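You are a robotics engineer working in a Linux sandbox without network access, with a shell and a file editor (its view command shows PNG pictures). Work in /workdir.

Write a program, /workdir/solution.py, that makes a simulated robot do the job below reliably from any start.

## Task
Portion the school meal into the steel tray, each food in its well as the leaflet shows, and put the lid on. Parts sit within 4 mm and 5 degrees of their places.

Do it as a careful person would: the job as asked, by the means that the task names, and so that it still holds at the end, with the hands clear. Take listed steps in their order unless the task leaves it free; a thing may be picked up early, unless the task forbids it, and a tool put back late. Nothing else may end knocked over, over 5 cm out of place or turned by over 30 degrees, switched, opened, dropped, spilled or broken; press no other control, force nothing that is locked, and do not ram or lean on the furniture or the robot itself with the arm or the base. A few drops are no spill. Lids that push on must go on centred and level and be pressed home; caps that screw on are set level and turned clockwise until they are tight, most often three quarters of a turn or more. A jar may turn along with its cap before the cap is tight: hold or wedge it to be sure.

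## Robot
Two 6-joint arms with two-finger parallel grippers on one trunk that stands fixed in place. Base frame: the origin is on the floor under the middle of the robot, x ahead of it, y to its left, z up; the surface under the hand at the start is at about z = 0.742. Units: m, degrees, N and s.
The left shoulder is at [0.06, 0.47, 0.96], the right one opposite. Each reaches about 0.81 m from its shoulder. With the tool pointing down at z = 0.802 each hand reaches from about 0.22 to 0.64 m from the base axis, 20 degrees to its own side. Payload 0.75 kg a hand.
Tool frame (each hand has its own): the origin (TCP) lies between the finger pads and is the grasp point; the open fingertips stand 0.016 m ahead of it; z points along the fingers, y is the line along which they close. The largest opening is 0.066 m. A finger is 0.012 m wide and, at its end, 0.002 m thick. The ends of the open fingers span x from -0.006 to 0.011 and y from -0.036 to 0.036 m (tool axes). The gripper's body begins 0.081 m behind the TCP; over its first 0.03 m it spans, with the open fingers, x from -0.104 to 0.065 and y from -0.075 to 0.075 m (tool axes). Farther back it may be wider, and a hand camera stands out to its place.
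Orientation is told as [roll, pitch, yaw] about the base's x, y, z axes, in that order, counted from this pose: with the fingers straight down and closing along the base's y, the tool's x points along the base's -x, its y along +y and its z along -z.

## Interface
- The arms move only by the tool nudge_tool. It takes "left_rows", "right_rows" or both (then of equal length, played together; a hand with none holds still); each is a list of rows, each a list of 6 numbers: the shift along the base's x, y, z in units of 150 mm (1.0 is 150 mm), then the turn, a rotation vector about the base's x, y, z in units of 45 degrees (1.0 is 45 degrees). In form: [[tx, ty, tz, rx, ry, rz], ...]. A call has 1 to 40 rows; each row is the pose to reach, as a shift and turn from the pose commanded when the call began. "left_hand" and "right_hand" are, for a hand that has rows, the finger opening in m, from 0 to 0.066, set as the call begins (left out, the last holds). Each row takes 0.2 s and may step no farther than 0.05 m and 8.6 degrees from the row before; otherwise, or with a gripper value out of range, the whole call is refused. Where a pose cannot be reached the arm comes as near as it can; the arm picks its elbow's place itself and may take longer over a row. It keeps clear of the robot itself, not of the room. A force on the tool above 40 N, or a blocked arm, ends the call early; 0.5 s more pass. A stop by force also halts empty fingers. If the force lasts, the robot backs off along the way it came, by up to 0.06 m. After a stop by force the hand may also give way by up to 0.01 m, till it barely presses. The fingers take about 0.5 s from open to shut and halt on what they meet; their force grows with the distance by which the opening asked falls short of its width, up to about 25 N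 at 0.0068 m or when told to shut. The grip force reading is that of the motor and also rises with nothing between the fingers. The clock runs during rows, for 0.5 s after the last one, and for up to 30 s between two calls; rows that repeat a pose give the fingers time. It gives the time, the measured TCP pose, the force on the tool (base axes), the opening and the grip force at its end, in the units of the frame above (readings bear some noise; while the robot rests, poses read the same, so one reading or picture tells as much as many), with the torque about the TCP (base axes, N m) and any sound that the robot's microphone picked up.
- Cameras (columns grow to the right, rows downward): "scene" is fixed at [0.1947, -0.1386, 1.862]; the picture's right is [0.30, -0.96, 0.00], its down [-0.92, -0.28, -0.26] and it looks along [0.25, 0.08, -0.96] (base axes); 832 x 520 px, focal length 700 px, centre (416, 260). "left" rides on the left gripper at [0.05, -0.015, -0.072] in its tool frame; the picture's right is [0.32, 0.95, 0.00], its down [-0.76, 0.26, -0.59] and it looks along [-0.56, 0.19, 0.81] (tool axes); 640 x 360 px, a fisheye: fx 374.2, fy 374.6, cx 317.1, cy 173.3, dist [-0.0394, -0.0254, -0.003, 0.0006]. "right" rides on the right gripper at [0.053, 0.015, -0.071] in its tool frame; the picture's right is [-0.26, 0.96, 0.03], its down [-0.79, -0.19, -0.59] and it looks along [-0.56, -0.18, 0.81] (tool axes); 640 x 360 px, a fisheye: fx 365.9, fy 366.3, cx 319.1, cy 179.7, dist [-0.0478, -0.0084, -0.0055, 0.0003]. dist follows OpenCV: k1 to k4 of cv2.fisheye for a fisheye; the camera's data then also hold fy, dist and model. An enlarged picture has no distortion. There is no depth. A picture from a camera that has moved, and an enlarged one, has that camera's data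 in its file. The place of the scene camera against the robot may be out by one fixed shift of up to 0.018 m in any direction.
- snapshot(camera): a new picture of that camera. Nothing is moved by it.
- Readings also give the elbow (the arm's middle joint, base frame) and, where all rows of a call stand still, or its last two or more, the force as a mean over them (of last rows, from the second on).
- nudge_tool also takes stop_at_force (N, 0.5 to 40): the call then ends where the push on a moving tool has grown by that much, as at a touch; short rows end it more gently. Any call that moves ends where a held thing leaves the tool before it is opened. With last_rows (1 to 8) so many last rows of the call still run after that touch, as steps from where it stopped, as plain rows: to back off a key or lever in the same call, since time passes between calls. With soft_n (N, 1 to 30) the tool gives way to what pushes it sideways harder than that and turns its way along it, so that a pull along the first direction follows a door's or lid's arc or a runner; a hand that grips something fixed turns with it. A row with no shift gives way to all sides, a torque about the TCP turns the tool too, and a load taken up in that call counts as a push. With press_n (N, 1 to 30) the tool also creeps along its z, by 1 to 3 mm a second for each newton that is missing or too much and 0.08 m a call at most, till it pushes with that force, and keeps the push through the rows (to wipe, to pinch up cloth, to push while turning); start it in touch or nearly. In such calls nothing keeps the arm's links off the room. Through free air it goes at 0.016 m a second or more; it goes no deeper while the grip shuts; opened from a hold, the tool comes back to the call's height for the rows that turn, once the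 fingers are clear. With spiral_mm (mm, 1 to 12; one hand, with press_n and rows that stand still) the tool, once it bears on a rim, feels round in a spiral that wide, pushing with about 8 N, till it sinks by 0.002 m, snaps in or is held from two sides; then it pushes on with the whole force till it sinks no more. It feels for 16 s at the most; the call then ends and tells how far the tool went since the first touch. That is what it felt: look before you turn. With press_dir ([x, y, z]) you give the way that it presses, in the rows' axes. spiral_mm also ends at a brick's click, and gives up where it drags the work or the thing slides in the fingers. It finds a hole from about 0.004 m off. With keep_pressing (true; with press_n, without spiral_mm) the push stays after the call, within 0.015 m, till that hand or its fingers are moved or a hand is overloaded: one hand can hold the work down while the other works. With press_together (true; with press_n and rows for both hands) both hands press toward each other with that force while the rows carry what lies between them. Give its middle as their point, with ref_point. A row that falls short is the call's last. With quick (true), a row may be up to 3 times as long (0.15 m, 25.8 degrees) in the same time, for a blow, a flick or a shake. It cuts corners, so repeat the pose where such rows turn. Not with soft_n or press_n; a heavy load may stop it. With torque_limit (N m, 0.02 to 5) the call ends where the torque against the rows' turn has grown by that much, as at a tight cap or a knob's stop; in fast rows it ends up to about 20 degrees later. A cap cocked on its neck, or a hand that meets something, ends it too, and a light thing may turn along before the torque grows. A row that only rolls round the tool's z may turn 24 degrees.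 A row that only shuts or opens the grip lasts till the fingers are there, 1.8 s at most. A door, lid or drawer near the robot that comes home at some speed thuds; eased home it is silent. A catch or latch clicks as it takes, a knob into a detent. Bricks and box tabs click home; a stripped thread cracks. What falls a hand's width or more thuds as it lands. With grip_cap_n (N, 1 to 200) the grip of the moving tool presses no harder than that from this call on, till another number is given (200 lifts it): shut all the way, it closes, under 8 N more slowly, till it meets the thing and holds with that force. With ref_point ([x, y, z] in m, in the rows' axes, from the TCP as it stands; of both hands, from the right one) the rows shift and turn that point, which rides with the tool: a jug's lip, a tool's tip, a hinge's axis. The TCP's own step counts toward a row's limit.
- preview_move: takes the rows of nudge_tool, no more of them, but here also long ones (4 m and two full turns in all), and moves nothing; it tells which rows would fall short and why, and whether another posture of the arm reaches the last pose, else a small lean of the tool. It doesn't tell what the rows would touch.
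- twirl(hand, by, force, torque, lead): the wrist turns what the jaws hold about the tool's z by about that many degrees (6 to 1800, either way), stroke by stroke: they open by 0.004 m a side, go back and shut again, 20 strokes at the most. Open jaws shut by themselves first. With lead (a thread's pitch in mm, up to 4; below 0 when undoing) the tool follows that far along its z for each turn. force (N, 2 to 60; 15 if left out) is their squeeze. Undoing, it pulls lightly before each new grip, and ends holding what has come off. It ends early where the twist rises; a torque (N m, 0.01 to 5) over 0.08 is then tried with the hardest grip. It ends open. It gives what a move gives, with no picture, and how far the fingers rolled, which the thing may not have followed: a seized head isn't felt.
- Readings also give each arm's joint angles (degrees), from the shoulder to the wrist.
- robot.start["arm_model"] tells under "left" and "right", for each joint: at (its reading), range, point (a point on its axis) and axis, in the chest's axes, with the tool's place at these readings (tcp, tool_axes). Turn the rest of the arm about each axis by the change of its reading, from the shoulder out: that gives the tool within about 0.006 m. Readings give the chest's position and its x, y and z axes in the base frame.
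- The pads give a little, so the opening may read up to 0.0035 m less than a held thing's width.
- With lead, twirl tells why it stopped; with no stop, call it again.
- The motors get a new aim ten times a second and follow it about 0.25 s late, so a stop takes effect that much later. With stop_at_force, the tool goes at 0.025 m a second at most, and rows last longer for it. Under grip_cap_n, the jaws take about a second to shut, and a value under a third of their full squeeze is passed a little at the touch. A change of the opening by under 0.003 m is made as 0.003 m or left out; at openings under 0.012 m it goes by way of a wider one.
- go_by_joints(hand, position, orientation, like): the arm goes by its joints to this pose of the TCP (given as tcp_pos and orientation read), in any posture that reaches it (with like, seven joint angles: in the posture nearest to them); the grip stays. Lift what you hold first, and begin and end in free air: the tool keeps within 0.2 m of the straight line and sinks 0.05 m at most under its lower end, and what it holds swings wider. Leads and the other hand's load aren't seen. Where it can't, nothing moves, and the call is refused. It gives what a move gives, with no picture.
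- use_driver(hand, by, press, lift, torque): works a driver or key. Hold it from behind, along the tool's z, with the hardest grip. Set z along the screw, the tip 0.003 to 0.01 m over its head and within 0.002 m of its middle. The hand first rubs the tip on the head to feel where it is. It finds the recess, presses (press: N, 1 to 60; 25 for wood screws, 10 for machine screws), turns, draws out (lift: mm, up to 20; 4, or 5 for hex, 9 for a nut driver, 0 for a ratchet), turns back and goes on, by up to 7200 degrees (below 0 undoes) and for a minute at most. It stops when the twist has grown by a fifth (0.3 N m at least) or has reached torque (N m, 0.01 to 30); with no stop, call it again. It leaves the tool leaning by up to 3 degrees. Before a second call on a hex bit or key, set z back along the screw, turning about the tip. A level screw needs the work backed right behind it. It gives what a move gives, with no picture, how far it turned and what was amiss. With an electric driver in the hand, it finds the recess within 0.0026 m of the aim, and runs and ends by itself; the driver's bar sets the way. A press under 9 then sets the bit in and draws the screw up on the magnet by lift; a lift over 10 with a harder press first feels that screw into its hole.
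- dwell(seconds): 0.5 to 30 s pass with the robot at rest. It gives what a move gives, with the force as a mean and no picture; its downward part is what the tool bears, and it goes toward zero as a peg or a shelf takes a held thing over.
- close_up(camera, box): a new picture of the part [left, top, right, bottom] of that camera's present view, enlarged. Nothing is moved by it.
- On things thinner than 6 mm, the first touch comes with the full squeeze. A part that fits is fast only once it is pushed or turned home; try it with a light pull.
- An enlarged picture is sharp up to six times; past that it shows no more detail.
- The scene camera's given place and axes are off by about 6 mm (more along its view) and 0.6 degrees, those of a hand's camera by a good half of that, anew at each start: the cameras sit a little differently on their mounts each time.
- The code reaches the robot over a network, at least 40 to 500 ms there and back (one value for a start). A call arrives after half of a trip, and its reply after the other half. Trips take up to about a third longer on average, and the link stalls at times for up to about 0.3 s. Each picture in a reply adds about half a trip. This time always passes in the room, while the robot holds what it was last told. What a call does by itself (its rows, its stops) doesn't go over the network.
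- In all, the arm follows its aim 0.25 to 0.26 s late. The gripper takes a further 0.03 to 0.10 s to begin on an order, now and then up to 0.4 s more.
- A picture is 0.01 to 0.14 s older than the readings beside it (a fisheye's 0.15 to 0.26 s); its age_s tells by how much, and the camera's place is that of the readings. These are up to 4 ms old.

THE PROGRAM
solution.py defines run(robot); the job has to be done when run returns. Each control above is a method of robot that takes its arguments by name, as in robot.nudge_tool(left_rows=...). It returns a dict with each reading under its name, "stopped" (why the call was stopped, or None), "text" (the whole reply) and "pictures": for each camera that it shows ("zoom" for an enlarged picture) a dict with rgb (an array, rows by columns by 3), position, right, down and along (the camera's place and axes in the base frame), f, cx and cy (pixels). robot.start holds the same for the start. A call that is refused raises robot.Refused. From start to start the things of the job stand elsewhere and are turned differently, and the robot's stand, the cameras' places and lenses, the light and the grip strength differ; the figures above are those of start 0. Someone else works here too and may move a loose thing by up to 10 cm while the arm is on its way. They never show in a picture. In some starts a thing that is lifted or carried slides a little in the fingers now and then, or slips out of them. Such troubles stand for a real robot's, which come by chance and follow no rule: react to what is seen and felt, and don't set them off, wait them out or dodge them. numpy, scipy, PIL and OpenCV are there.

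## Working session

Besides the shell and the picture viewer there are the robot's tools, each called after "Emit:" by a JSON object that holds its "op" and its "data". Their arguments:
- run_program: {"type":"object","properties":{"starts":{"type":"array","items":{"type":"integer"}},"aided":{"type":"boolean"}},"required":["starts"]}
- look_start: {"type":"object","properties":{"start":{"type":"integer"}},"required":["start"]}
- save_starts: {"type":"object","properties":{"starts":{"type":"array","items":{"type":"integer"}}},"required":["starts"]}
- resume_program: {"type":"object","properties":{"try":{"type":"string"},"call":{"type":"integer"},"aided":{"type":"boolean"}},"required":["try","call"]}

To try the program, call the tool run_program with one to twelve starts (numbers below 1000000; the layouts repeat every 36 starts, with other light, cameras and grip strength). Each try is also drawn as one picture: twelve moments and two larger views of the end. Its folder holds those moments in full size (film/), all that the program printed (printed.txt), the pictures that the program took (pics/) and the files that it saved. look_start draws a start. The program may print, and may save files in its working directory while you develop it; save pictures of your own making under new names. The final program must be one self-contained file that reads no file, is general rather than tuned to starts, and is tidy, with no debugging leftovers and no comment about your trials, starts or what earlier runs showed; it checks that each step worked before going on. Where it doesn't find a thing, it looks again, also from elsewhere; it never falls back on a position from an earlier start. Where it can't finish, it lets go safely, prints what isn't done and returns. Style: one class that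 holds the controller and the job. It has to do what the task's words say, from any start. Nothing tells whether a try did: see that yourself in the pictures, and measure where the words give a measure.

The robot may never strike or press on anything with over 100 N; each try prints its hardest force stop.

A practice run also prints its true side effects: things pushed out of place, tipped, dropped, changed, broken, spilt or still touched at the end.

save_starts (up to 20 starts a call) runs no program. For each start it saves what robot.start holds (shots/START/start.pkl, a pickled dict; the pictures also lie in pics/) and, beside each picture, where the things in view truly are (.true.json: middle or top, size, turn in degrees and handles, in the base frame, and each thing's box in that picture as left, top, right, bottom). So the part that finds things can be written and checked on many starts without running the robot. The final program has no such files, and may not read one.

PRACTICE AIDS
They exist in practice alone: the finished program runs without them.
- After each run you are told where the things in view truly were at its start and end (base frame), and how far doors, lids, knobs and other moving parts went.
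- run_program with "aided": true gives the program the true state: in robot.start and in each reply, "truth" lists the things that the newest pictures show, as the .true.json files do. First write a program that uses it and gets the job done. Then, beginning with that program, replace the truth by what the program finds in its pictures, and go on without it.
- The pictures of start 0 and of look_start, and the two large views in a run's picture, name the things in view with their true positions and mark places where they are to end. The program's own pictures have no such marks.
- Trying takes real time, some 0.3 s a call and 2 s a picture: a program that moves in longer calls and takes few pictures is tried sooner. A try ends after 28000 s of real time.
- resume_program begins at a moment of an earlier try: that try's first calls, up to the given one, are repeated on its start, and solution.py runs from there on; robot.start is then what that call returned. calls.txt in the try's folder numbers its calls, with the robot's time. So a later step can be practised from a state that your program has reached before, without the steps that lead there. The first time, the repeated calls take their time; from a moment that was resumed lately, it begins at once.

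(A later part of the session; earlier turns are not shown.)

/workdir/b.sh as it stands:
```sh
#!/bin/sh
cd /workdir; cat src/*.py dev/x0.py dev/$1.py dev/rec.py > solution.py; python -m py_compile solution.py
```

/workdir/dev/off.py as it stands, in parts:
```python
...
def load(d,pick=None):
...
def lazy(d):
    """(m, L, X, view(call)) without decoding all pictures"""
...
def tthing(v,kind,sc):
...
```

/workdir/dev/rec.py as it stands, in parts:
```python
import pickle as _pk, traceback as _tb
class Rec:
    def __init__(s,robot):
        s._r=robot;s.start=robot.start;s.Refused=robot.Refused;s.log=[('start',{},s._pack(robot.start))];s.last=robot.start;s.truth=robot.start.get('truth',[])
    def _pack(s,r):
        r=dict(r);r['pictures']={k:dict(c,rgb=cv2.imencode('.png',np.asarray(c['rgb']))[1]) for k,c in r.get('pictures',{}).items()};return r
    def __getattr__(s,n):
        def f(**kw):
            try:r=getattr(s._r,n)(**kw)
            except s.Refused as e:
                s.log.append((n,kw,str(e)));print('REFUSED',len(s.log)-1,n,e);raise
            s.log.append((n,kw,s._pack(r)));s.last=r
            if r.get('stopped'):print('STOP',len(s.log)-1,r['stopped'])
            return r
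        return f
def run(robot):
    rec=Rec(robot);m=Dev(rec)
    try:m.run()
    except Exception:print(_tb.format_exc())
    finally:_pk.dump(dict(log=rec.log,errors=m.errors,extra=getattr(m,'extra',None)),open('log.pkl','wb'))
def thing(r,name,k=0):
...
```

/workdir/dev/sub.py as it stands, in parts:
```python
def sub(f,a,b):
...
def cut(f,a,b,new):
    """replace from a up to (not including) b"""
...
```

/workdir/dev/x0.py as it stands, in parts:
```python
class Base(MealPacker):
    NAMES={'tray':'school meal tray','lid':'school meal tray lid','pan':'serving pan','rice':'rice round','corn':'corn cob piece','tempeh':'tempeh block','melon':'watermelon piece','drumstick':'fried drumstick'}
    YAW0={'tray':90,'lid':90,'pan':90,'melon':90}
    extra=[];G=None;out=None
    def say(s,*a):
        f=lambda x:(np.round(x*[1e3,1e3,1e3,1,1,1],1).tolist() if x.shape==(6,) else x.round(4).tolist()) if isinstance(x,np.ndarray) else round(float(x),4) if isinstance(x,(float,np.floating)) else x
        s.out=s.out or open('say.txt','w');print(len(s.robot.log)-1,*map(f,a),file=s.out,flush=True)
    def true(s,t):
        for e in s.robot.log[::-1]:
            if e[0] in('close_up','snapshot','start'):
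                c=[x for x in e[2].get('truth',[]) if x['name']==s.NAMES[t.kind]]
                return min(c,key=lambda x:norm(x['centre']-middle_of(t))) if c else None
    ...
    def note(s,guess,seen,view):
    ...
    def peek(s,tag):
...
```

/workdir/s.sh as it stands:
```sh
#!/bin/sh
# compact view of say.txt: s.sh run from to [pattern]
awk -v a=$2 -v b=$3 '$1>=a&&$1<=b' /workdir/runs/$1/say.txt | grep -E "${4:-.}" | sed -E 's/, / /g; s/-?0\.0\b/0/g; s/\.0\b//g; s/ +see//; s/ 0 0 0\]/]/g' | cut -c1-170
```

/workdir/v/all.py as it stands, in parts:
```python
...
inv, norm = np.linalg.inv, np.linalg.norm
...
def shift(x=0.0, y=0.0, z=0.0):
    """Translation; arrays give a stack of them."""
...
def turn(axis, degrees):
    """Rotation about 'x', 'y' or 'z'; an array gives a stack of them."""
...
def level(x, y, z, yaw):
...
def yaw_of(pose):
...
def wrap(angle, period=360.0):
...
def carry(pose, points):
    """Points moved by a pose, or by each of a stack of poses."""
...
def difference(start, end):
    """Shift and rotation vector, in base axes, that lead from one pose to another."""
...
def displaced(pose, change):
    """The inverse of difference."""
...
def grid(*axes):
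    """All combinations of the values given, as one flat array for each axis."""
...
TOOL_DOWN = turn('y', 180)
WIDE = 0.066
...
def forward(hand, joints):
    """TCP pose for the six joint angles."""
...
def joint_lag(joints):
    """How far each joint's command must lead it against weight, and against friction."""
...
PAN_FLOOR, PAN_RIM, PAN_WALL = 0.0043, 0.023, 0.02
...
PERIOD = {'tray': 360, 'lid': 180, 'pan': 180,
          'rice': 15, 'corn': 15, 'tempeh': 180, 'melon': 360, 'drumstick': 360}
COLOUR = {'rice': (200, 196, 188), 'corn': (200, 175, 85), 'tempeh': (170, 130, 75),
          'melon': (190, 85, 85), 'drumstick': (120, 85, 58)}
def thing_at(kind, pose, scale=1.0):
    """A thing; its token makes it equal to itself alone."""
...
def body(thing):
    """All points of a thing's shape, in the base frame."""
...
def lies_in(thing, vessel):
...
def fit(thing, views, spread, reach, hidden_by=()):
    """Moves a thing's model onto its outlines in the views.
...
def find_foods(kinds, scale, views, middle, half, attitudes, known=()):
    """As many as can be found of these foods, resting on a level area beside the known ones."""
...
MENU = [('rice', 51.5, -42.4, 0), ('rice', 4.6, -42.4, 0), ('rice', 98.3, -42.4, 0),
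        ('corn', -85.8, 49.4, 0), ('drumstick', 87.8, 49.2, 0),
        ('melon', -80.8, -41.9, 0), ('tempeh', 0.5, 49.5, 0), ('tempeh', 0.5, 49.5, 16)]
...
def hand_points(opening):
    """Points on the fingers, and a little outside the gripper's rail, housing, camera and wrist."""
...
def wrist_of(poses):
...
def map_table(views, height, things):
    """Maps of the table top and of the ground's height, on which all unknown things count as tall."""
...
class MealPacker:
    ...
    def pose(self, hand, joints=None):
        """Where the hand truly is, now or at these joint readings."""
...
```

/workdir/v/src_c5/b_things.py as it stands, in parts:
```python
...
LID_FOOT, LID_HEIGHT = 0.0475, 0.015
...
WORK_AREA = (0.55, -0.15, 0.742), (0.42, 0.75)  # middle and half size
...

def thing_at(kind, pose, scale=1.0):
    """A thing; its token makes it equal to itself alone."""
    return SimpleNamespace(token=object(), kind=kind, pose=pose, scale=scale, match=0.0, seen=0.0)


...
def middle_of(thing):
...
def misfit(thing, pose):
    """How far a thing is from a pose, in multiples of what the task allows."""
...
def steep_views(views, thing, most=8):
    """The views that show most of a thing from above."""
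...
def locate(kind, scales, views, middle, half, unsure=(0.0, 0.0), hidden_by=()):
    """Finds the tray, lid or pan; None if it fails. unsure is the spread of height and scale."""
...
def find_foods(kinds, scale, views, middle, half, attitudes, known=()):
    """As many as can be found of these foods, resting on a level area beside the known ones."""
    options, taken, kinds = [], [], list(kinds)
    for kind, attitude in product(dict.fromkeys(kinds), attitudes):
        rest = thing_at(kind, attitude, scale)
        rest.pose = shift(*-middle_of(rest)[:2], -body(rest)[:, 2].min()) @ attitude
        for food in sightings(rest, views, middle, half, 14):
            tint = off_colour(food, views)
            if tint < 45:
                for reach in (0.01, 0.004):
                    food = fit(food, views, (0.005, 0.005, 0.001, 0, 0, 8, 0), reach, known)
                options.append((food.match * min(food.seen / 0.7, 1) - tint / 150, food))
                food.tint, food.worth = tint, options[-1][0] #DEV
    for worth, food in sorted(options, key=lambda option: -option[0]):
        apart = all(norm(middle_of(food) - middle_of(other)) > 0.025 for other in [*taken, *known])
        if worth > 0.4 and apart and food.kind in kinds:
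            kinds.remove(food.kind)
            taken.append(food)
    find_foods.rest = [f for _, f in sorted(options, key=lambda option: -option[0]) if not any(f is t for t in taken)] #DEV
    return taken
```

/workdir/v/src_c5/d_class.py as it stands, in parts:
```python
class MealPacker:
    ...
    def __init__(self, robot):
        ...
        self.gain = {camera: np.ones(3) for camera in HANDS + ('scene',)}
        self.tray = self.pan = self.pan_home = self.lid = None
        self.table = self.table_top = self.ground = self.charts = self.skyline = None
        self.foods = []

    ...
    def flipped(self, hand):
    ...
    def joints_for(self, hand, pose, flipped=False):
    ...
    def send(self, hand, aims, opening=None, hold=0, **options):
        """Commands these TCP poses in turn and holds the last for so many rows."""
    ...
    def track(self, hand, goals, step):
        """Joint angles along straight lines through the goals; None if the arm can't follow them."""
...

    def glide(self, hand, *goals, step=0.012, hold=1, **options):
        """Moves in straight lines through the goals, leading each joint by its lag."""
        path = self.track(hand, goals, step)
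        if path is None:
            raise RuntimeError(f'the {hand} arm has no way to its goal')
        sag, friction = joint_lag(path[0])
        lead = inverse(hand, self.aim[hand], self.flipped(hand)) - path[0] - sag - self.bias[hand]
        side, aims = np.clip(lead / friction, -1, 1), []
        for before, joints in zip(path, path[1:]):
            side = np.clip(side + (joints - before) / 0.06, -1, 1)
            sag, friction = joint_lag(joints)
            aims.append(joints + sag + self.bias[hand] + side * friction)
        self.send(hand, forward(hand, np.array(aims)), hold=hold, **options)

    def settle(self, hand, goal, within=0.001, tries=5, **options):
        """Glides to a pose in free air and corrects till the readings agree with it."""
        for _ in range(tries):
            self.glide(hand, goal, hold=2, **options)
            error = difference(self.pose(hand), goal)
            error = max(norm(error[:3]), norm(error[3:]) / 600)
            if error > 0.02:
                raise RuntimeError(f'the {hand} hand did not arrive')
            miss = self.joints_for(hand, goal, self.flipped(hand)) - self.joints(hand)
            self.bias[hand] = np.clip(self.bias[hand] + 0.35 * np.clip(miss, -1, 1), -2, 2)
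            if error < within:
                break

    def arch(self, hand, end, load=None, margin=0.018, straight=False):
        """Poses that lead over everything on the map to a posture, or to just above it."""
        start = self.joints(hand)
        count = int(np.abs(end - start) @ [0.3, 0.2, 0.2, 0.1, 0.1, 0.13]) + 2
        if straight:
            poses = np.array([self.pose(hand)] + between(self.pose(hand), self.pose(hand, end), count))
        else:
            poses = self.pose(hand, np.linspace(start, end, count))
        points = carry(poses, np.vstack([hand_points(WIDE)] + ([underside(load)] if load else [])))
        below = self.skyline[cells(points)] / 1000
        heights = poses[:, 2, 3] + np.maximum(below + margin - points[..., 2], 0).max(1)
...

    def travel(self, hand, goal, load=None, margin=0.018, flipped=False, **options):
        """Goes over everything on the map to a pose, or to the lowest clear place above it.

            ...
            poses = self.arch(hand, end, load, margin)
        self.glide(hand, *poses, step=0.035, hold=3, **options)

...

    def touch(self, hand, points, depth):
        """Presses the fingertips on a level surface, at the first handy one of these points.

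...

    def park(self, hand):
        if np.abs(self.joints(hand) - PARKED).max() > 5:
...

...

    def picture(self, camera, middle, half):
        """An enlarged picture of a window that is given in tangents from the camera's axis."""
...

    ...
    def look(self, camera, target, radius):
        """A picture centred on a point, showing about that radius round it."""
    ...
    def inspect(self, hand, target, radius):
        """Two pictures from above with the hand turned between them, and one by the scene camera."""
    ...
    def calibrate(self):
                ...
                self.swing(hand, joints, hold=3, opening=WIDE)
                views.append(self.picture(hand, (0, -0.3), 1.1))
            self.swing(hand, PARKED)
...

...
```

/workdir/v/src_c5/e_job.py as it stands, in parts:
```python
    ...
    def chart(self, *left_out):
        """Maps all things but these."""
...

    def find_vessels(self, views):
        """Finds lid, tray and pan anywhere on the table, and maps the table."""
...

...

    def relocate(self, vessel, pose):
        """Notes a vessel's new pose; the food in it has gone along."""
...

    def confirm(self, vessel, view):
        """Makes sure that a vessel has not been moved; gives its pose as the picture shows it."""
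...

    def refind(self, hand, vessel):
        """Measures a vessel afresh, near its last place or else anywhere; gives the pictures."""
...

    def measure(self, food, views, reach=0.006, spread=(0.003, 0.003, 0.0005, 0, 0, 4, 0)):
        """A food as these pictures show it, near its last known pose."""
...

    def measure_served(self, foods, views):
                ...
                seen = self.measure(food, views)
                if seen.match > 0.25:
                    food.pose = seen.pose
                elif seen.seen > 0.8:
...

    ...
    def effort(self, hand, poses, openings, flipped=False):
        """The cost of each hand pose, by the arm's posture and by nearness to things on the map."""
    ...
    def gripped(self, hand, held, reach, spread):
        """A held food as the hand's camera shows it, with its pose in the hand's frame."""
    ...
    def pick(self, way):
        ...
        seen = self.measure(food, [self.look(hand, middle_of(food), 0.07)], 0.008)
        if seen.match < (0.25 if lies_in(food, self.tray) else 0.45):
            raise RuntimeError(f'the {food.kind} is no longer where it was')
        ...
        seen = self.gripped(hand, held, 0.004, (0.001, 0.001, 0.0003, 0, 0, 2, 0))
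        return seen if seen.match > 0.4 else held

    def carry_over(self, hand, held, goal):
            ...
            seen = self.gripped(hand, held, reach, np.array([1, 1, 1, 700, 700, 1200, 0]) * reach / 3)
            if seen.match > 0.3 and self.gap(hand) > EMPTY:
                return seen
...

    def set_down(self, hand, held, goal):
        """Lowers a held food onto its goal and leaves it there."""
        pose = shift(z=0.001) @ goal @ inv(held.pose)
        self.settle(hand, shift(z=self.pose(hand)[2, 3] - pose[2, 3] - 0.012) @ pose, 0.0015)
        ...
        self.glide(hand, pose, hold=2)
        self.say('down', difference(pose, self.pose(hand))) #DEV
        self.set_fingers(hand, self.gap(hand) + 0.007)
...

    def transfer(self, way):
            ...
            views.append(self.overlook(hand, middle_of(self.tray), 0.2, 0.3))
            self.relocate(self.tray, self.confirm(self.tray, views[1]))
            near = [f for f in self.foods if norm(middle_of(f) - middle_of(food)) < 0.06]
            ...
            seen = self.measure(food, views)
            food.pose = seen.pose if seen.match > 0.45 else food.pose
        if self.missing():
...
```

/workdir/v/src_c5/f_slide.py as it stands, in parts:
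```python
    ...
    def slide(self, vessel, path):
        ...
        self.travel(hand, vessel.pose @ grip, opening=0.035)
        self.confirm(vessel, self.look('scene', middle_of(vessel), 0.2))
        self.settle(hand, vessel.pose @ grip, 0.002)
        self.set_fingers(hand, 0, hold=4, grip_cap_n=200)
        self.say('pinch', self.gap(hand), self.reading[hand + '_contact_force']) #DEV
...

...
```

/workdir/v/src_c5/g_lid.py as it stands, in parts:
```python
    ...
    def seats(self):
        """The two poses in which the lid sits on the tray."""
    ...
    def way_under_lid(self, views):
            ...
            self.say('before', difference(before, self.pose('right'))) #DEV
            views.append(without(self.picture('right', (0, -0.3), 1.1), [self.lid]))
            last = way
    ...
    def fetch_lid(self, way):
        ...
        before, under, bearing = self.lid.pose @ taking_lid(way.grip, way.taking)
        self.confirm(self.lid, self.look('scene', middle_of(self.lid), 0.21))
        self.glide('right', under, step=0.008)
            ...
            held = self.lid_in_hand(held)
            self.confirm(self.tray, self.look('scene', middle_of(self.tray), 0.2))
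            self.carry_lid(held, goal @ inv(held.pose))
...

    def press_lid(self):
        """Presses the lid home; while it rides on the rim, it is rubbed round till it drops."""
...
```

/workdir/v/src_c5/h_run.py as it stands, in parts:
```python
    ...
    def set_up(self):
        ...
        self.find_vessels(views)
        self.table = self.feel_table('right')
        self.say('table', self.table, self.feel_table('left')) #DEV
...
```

View /workdir/v/a.png

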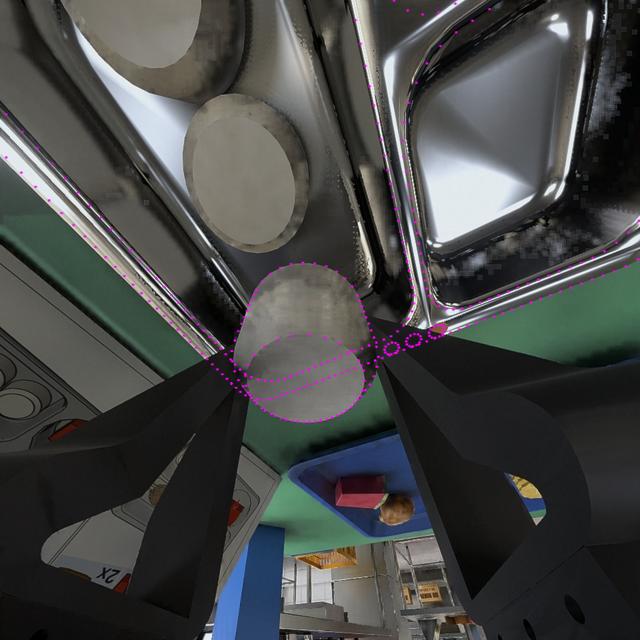

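```bash
cd /workdir/dev && cat > t40.py <<'E'
"""tray from the hand's wide picture, relative to the held food"""
from off import *
rng=np.random.default_rng(0)
for d in sys.argv[1:]:
    m,L,X,view=lazy(d);R={'hand':[],'scene':[],'both':[]}
    sc=[b.scale for c,a,b in X if b.kind=='tray'][0];n=0
    for i in m.pics[24:]:
        if L[i][1]['camera']=='scene' or L[i-1][0]!='close_up' or L[i-1][1]['camera']!='scene' or L[i+1][0]!='close_up':continue
        g=[(a,b) for c,a,b in X if c==i+1]
        if not g or g[0][0].kind not in COLOUR:continue
        v,w,s=view(i),view(i+1),view(i-1);k=g[0][0].kind
        T=tthing(s,'tray',sc);F=tthing(w,k,sc)
        if not T or not F:continue
        T=T[0];F=min(F,key=lambda f:norm(f.pose[:3,3]-g[0][1].pose[:3,3]))
        if not lies_in(F,T):continue
        f=fit(g[0][1],[w],np.array([1,1,1,700,700,1200,0])*.002,.006)
        o=f.pose[:3,3]-F.pose[:3,3]
        guess=thing_at('tray',shift(*o)@T.pose,sc);H=[f]+tthing(s,'lid',sc)
        for name,V in (('hand',[v]),('scene',[s]),('both',[v,s])):
            t=fit(guess,V,(.004,.004,0,0,0,1.5,0),.008,H)
            bad=thing_at('tray',shift(.02,.015)@guess.pose,sc);b=fit(bad,V,(.004,.004,0,0,0,1.5,0),.008,H)
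            R[name].append((t.match,t.seen,1e3*norm(body(t)-body(guess),axis=1).mean(),b.match if norm(body(b)-body(bad),axis=1).mean()<.005 else 0))
    for k,r in R.items():print(d[-7:],k,len(r),'min',np.min(r,0),'max',np.max(r,0))
E
python t40.py runs/022_start4 runs/022_start11 runs/022_start15; cd ..; ./s.sh 022_start15 0 3000 'TROUBLE' | cut -c1-150 | head -20; ./s.sh 022_start14 0 3000 | head
```

```text
_start4 hand 19 min [0.33 0.21 0.71 0.  ] max [0.86 0.51 7.08 0.22]
_start4 scene 19 min [0.48 0.18 0.37 0.  ] max [0.76 0.84 7.07 0.11]
_start4 both 19 min [0.51 0.47 0.51 0.  ] max [0.75 1.32 9.09 0.05]
start11 hand 17 min [0.53 0.28 0.41 0.  ] max [0.84 0.64 3.35 0.03]
start11 scene 17 min [0.91 0.38 0.3  0.  ] max [0.98 0.83 4.26 0.09]
start11 both 17 min [0.74 0.68 0.3  0.  ] max [0.9  1.44 4.25 0.06]
start15 hand 48 min [0.39 0.23 0.33 0.  ] max [0.81 0.66 4.13 0.16]
start15 scene 48 min [0.48 0.39 0.63 0.  ] max [0.7  0.79 5.04 0.27]
start15 both 48 min [0.52 0.64 0.28 0.  ] max [0.65 1.3  3.87 0.22]
527 TROUBLE RuntimeError('the tray is no longer where it was') [('portion' 1646) ('serve' 1632) ('transfer' 1293) ('carry_over' 1266) ('confirm' 1096)
679 TROUBLE RuntimeError('the tray is no longer where it was') [('portion' 1646) ('serve' 1632) ('transfer' 1303) ('confirm' 1096)]
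805 TROUBLE RuntimeError('the tray is no longer where it was') [('portion' 1646) ('serve' 1632) ('transfer' 1293) ('carry_over' 1266) ('confirm' 1096)
925 TROUBLE RuntimeError('the tray is no longer where it was') [('portion' 1646) ('serve' 1632) ('transfer' 1293) ('carry_over' 1266) ('confirm' 1096)
1198 TROUBLE RuntimeError('the tray is no longer where it was') [('portion' 1646) ('serve' 1632) ('transfer' 1293) ('carry_over' 1266) ('confirm' 1096
1608 TROUBLE RuntimeError('the tray is no longer where it was') [('portion' 1649) ('serve' 1632) ('transfer' 1293) ('carry_over' 1266) ('confirm' 1096
1771 TROUBLE RuntimeError('the tray is no longer where it was') [('portion' 1646) ('serve' 1632) ('transfer' 1303) ('confirm' 1096)]
1829 TROUBLE RuntimeError('the tray is no longer where it was') [('portion' 1646) ('serve' 1632) ('transfer' 1303) ('confirm' 1096)]
2020 TROUBLE RuntimeError('the drumstick does not lie in its place') [('portion' 1646) ('serve' 1635)]
2211 TROUBLE RuntimeError('the tray is no longer where it was') [('portion' 1646) ('serve' 1632) ('transfer' 1303) ('confirm' 1096)]
2297 TROUBLE RuntimeError('the tray is no longer where it was') [('portion' 1646) ('serve' 1632) ('transfer' 1293) ('carry_over' 1266) ('confirm' 1096
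2403 TROUBLE RuntimeError('the tray is no longer where it was') [('portion' 1649) ('serve' 1632) ('transfer' 1293) ('carry_over' 1266) ('confirm' 1096
50 vessels 0.7349 1.0081 0.7377 1.079 0.7843 1.0026
59 TROUBLE IndexError('arrays used as indices must be of integer (or boolean) type') [('set_up' 1605) ('feel_table' 1078) ('touch' 844)]
```

```bash
cd /workdir/dev && cat > ed.py <<'E'
from sub import *
D='src/d_class.py';J='src/e_job.py';H='src/h_run.py';G='src/g_lid.py'
cut(D,"    def glide(self","    def arch(self",'''    def glide(self, hand, *goals, step=0.012, hold=1, **options):
        """Moves in straight lines through the goals, leading each joint by its lag on the way."""
        path = self.track(hand, goals, step)
        if path is None:
            raise RuntimeError(f'the {hand} arm has no way to its goal')
        side, aims = np.zeros(6), []
        for before, joints in zip(path, path[1:]):
            side = np.clip(side + (joints - before) / 0.1, -1, 1)
            sag, friction = joint_lag(joints)
            aims.append(joints + sag + side * friction)
        aims += [aims[-1], path[-1] + sag]
        self.send(hand, forward(hand, aims + self.bias[hand]), hold=hold, **options)

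    def settle(self, hand, goal, within=0.001, tries=5, **options):
        """Glides to a pose in free air and corrects till the readings agree with it.

        Height counts for less than place, and small corrections are left to the wrist."""
        aim, weights = goal, np.array([1, 1, 0.5])
        for _ in range(tries):
            self.glide(hand, aim, **options)
            pose = self.pose(hand)
            error = difference(pose, goal)
            size = max(norm(weights * error[:3]), norm(error[3:]) / 1800)
            if size > 0.012:
                raise RuntimeError(f'the {hand} hand did not arrive')
            miss = self.joints_for(hand, aim, self.flipped(hand)) - self.joints(hand)
            self.bias[hand] = np.clip(self.bias[hand] + 0.25 * np.clip(miss, -1, 1), -1.5, 1.5)
            if size < within:
                break
            lever = pose[:3, 3] - wrist_of(pose)
            left = lever / weights ** 2 * (lever @ error[:3]) / np.sum((lever / weights) ** 2)
            swivel = np.r_[error[:3] - left, np.degrees(np.cross(lever, error[:3] - left)) / (lever @ lever)]
            by_wrist = norm(weights * left) < 0.8 * within and norm(swivel[3:] - error[3:]) < 1.2
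            aim = displaced(pose, swivel) if by_wrist else goal
        self.tally.append((_ + 1, *error)) #DEV

''')
sub(D,"self.glide(hand, *poses, step=0.035, hold=3, **options)","self.glide(hand, *poses, step=0.035, hold=2, **options)")
cut(D,"    def touch(self","    def park(self",'')
sub(D,"self.table = self.table_top =","self.table_top =")
cut(J,"    def find_vessels(self","    def relocate(self",'''    def find_vessels(self, views, table=None):
        """Finds lid, tray and pan anywhere on a table of that height, if known, and maps the table."""
        (x, y, z), half = WORK_AREA
        middle, unsure = np.array([x, y, table or z]), 0 if table else 0.01
        lid = locate('lid', [1], views, middle + [0, 0, LID_FOOT], half, (unsure + 0.002, 0.03))
        pan = locate('pan', [0.95, 1.04], views, middle, half, (unsure, 0.04))
        tray = lid and locate('tray', [lid.scale], views, middle, half, (unsure, 0.02), [lid])
        if not (tray and pan):
            raise RuntimeError('tray, lid and pan were not all found')
        self.lid, self.pan, self.tray = lid, pan, tray
        self.table_top, self.ground = map_table(views, tray.pose[2, 3], [tray, pan, lid])
        self.chart()
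        self.say('vessels', *[x for t in (tray, pan, lid) for x in (t.pose[2, 3], t.scale)]) #DEV

''')
cut(J,"    def confirm(self","    def refind(self",'''    def confirm(self, vessel, views=None, hidden_by=()):
        """Makes sure that a vessel has not been moved; gives its pose as the pictures show it."""
        views = views or [self.look('scene', middle_of(vessel), 0.21)]
        seen = fit(vessel, views, (0.004, 0.004, 0, 0, 0, 1.5, 0), 0.008,
                   [*hidden_by, self.lid] if vessel is self.tray else hidden_by)
        self.note(vessel, seen, views) #DEV
        if seen.match < 0.35 or norm(body(seen) - body(vessel), axis=1).mean() > 0.005:
            raise RuntimeError(f'the {vessel.kind} is no longer where it was')
        return seen.pose

''')
sub(J,"spread=(0.003, 0.003, 0.0005, 0, 0, 4, 0)","spread=(0.003, 0.003, 0.0007, 0, 0, 4, 0)")
sub(J,"if seen.match > 0.25:\n","if seen.match > RECOGNISED:\n")
sub(J,"if seen.match < (0.25 if lies_in(food, self.tray) else 0.45):","if seen.match < RECOGNISED:")
sub(J,"return seen if seen.match > 0.4 else held","return seen if seen.match > RECOGNISED else held")
sub(J,"""        self.confirm(vessel, self.look('scene', middle_of(vessel), 0.2))
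        self.picture(hand, (0, -0.3), 1.1) #DEV
""","""        self.confirm(vessel, [self.look('scene', middle_of(vessel), 0.21), self.picture(hand)],
                     [thing_at(held.kind, self.pose(hand) @ held.pose, held.scale)])
""")
sub(J,"if seen.match > 0.3 and self.gap","if seen.match > RECOGNISED and self.gap")
sub(J,"food.pose = seen.pose if seen.match > 0.45 else food.pose","food.pose = seen.pose if seen.match > RECOGNISED else food.pose")
sub(J,"self.confirm(self.tray, views[1])","self.confirm(self.tray, views[1:])")
cut(J,"        pose = shift(z=0.001) @ goal @ inv(held.pose)","        self.say('down'",'''        pose = shift(z=0.0015) @ goal @ inv(held.pose)
        self.settle(hand, shift(z=self.pose(hand)[2, 3] - pose[2, 3] - 0.012) @ pose, 0.0015)
        self.settle(hand, shift(z=0.01) @ pose, 0.0012)
        self.gripped(hand, held, 0.004, (0.002, 0.002, 0.002, 1, 1, 2, 0)) #DEV
        self.settle(hand, pose, 0.0008, 3)
''')
sub(D,"def picture(self, camera, middle, half):","def picture(self, camera, middle=(0, -0.3), half=1.1):")
sub(D,"self.picture(hand, (0, -0.3), 1.1)","self.picture(hand)")
sub(G,"self.picture('right', (0, -0.3), 1.1)","self.picture('right')")
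sub(G,"self.confirm(self.lid, self.look('scene', middle_of(self.lid), 0.21))","self.confirm(self.lid)")
sub(G,"self.confirm(self.tray, self.look('scene', middle_of(self.tray), 0.2))","self.confirm(self.tray)")
sub('src/f_slide.py',"self.confirm(vessel, self.look('scene', middle_of(vessel), 0.2))","self.confirm(vessel, [self.look('scene', middle_of(vessel), 0.21), self.picture(hand)])")
sub('src/b_things.py',"\n\n\ndef thing_at","\nRECOGNISED = 0.58  # the least share of a food's outline that must lie on edges\n\n\ndef thing_at")
cut(H,"        self.table = self.feel_table","        self.pan_home =",'''        near = [view for view in views + self.inspect('right', middle_of(self.tray), 0.23)
                if view.camera != 'scene']
        tray = fit(self.tray, steep_views(near, self.tray), (0.004, 0.004, 0.006, 0, 0, 1, 0.02), 0.006,
                   [self.lid])
        self.find_vessels(views, tray.pose[2, 3])
        self.say('tray', tray.pose[2, 3], tray.scale, tray.match, self.true(tray)['size'][1] / 0.285 if self.true(tray) else 0) #DEV
        self.tray = tray
''')
cut(G,"    def press_lid(self",None,'''    def press_on(self, point, depth):
        """Presses the right hand's fingertips on a level surface, with the command so far under it.

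        Gives the height at which they have come to rest."""
        yaw, lean = grid(np.arange(0, 360, 15), np.arange(-42, 43, 6))
        poses = level(*point, yaw) @ TOOL_DOWN @ turn('y', lean)
        cost = self.effort('right', shift(z=0.016) @ poses, WIDE) + (lean / 6) ** 2
        if not np.isfinite(cost.min()):
            raise RuntimeError('the hand does not reach what it is to press on')
        pose = poses[cost.argmin()]
        self.travel('right', pose, opening=WIDE)
        self.settle('right', shift(z=0.018) @ pose, 0.0015)
        self.glide('right', shift(z=-depth) @ pose, step=0.004)
        return carry(self.pose('right'), hand_points(WIDE))[:, 2].min()

    def rub_lid(self, seat, radius):
        """Slides the lid toward its seat and round in a spiral, so that it drops over the rim."""
        self.press_on((self.lid.pose @ shift(z=LID_HEIGHT))[:3, 3], 0.002)
        change = difference(self.lid.pose, seat) * [1, 1, 0, 0, 0, 1]
        start = shift(z=-0.006) @ self.pose('right')
        middle = displaced(start, change)
        turns = np.linspace(0, 4 * np.pi, 25)
        spiral = radius * np.minimum(turns / 6, 1) * np.array([np.cos(turns), np.sin(turns)])
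        self.peek('rub') #DEV
        self.glide('right', start, middle, step=0.004)
        self.peek('rub') #DEV
        self.glide('right', *shift(*spiral) @ middle, middle, step=0.004)
        self.peek('rub') #DEV
        self.glide('right', shift(z=0.04) @ middle)

    def press_lid(self):
        """Presses the lid home at two opposite corners, which also tells whether it rides on the rim."""
        corners = np.array([[0.085, 0.05, LID_HEIGHT], [-0.085, -0.05, LID_HEIGHT], [0, 0, LID_HEIGHT]]) * self.tray.scale
        for radius in (0.004, 0.007, 0.011, 0.016, 0):
            self.refind('right', self.lid)
            seat = min(self.seats(), key=lambda pose: misfit(self.lid, pose))
            if misfit(self.lid, seat) > 20:
                break
            self.lid.pose[2, 3] = seat[2, 3]
            self.peek('press') #DEV
            proud = []
            for corner in carry(self.lid.pose, corners):
                proud.append(self.press_on(corner, 0.011) - corner[2])
                self.say('proud', proud[-1], self.reading['right_contact_force']) #DEV
                self.glide('right', shift(z=0.03) @ self.pose('right'))
            if max(proud) < 0.0025:
                return
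            if radius:
                self.rub_lid(seat, radius)
        raise RuntimeError('the lid does not sit on the tray')
''')
sub('dev/x0.py',"extra=[];","tally=[];extra=[];")
sub('dev/rec.py',"            try:r=getattr","            if len(s.log)>LIMIT:raise SystemError('call limit')\n            try:r=getattr")
sub('dev/rec.py',"class Rec:","LIMIT=globals().get('LIMIT',1150)\nclass Rec:")
sub('dev/rec.py',"extra=getattr(m,'extra',None))","extra=m.extra,tally=m.tally)")
E
python ed.py && cd .. && ./b.sh x5 && grep -n "find_foods" dev/t*.py | head; python - <<'E'
import json
t=json.load(open('/workdir/shots/0/pics/000_scene.true.json'));print(str(t)[:900])
E
```

```text
dev/t10.py:5:    m.foods=find_foods([k for k,*_ in MENU],m.tray.scale,[V[25],V[28],V[29]],m.pan.pose[:3,3]+[0,0,PAN_FLOOR],(.19,.19),[np.eye(4)]);left=list(m.foods);o=[];t0=time.time()
dev/t11.py:7:        m.foods=find_foods([k for k,*_ in MENU],m.tray.scale,steep_views(V,m.pan,4),m.pan.pose[:3,3]+[0,0,PAN_FLOOR],(.19,.19),[np.eye(4)])
dev/t18.py:5:    F=find_foods([k for k,*_ in MENU],m.tray.scale,steep_views(V,m.pan,4),m.pan.pose[:3,3]+[0,0,PAN_FLOOR],(.19,.19),[np.eye(4)])
dev/t6.py:14:    F=find_foods(['rice']*3+['tempeh']*2+['corn','melon','drumstick'],tray.scale,[V[25],V[28],V[29]],pan.pose[:3,3]+[0,0,PAN_FLOOR],(.19,.19),[np.eye(4)])
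dev/t6.py:20:    print('  ',len(F),', '.join(o),'| next',[(f.kind[:2],round(float(f.worth),2)) for f in find_foods.rest[:2]],round(time.time()-t0,1))
{'time_s': 0.0, 'things': [{'name': 'school meal tray', 'centre': [0.436, -0.109, 0.765], 'size': [0.209, 0.286, 0.045], 'yaw': -79.0, 'tilt': 0, 'foot_top_z': [0.742, 0.787], 'box': [375, 203, 516, 393]}, {'name': 'rice round', 'centre': [0.406, 0.309, 0.765], 'size': [0.044, 0.044, 0.037], 'yaw': -38.0, 'tilt': 0, 'foot_top_z': [0.747, 0.784], 'box': [174, 225, 206, 256]}, {'name': 'rice round', 'centre': [0.41, 0.203, 0.765], 'size': [0.044, 0.044, 0.037], 'yaw': 122.0, 'tilt': 0, 'foot_top_z': [0.747, 0.784], 'box': [236, 242, 268, 273]}, {'name': 'rice round', 'centre': [0.399, 0.139, 0.765], 'size': [0.044, 0.044, 0.037], 'yaw': -16.0, 'tilt': 0, 'foot_top_z': [0.747, 0.784], 'box': [272, 259, 303, 290]}, {'name': 'tempeh block', 'centre': [0.483, 0.287, 0.755], 'size': [0.062, 0.039, 0.016], 'yaw': 138.0, 'tilt': 0, 'foot_top_z': [0.747, 0.763], 'box': [202, 186, 242, 221]}, {'nam
```

```bash
cd /workdir/dev && cat > t41.py <<'E'
"""find_foods on the perception data set"""
from off import *
for d in sys.argv[1:]:
    m,L,X,view=lazy(d);V=[view(i) for i in m.pics];t0=time.time()
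    m.find_vessels(V[:24]);t1=time.time()
    F=find_foods([k for k,*_ in MENU],m.tray.scale,[V[28],V[29],V[25]],m.pan.pose[:3,3]+[0,0,PAN_FLOOR],(.19,.19),[np.eye(4)])
    E=[]
    for f in F:
        t=min(tthing(V[25],f.kind,f.scale),key=lambda t:norm(middle_of(t)-middle_of(f)))
        E.append([*(1e3*(f.pose-t.pose)[:2,3]),wrap(yaw_of(f.pose)-yaw_of(t.pose),PERIOD[f.kind])*(PERIOD[f.kind]>15)])
    E=np.array(E);E[:,:2]-=np.median(E[:,:2],0)
    rest=[f for f in find_foods.rest if not any(f.kind==g.kind and misfit(f,g.pose)<1 for g in F)]
    print(d[-7:],len(F),'err',np.abs(E).max(0).round(1),'worst',F[-1].kind[:4],'%.2f m%.2f'%(F[-1].worth,F[-1].match),'| next',[(f.kind[:2],round(float(f.worth),2),round(float(f.match),2),min(F,key=lambda g:norm(middle_of(g)-middle_of(f))).kind[:2]) for f in rest[:2]],'%.0f %.0fs'%(t1-t0,time.time()-t1),flush=True)
E
ls -d ../runs/016_* | sed 's#../##' | xargs -P2 -n6 python t41.py
```

```text
start43 8 err [0.8 1.  0.4] worst rice 0.81 m0.82 | next [('me', 0.52, 0.56, 'me'), ('te', 0.46, 0.49, 'te')] 10 11s
start61 8 err [0.8 0.7 0.7] worst drum 0.72 m0.88 | next [('me', 0.58, 0.59, 'me'), ('dr', 0.36, 0.41, 'te')] 11 11s
start47 8 err [0.5 1.1 0.5] worst drum 0.73 m0.86 | next [('me', 0.53, 0.61, 'me'), ('dr', 0.43, 0.51, 'dr')] 10 10s
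start62 8 err [1.3 1.5 1.8] worst corn 0.76 m0.80 | next [('me', 0.49, 0.54, 'me'), ('te', 0.41, 0.44, 'te')] 10 10s
start51 8 err [0.5 0.7 0.5] worst drum 0.80 m0.99 | next [('me', 0.5, 0.61, 'me'), ('dr', 0.44, 0.65, 'co')] 11 8s
start65 8 err [1.2 1.2 1.2] worst corn 0.80 m0.88 | next [('te', 0.53, 0.6, 'te'), ('me', 0.49, 0.55, 'me')] 12 8s
start52 8 err [0.9 0.7 0.9] worst corn 0.80 m0.92 | next [('me', 0.58, 0.6, 'me'), ('me', 0.55, 0.56, 'me')] 10 10s
start68 8 err [1.5 1.2 1.7] worst rice 0.74 m0.76 | next [('me', 0.5, 0.56, 'me'), ('te', 0.43, 0.46, 'dr')] 12 8s
start53 8 err [1.6 0.8 1.4] worst rice 0.77 m0.83 | next [('me', 0.51, 0.57, 'me'), ('dr', 0.41, 0.44, 'dr')] 10 6s
start74 8 err [1.1 1.5 1.4] worst rice 0.78 m0.82 | next [('me', 0.52, 0.58, 'me'), ('me', 0.51, 0.57, 'me')] 13 7s
start58 8 err [0.8 0.7 0.7] worst rice 0.80 m0.86 | next [('me', 0.52, 0.61, 'me'), ('te', 0.46, 0.49, 'dr')] 12 10s
start86 8 err [1.  0.5 0.6] worst rice 0.76 m0.81 | next [('me', 0.57, 0.62, 'me'), ('te', 0.49, 0.52, 'dr')] 12 7s
```

```bash
cd /workdir/dev && cat > ed.py <<'E'
from sub import *
sub('src/b_things.py',"worth > 0.4 and","worth > RECOGNISED and")
sub('src/d_class.py',"""            swivel = np.r_[error[:3] - left, np.degrees(np.cross(lever, error[:3] - left)) / (lever @ lever)]
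""","""            spin = np.degrees(np.cross(lever, error[:3] - left)) + lever * (lever @ error[3:])
            swivel = np.r_[error[:3] - left, spin / (lever @ lever)]
""")
E
python ed.py; cd ..; ./b.sh x5
```

```text
(no output)
```

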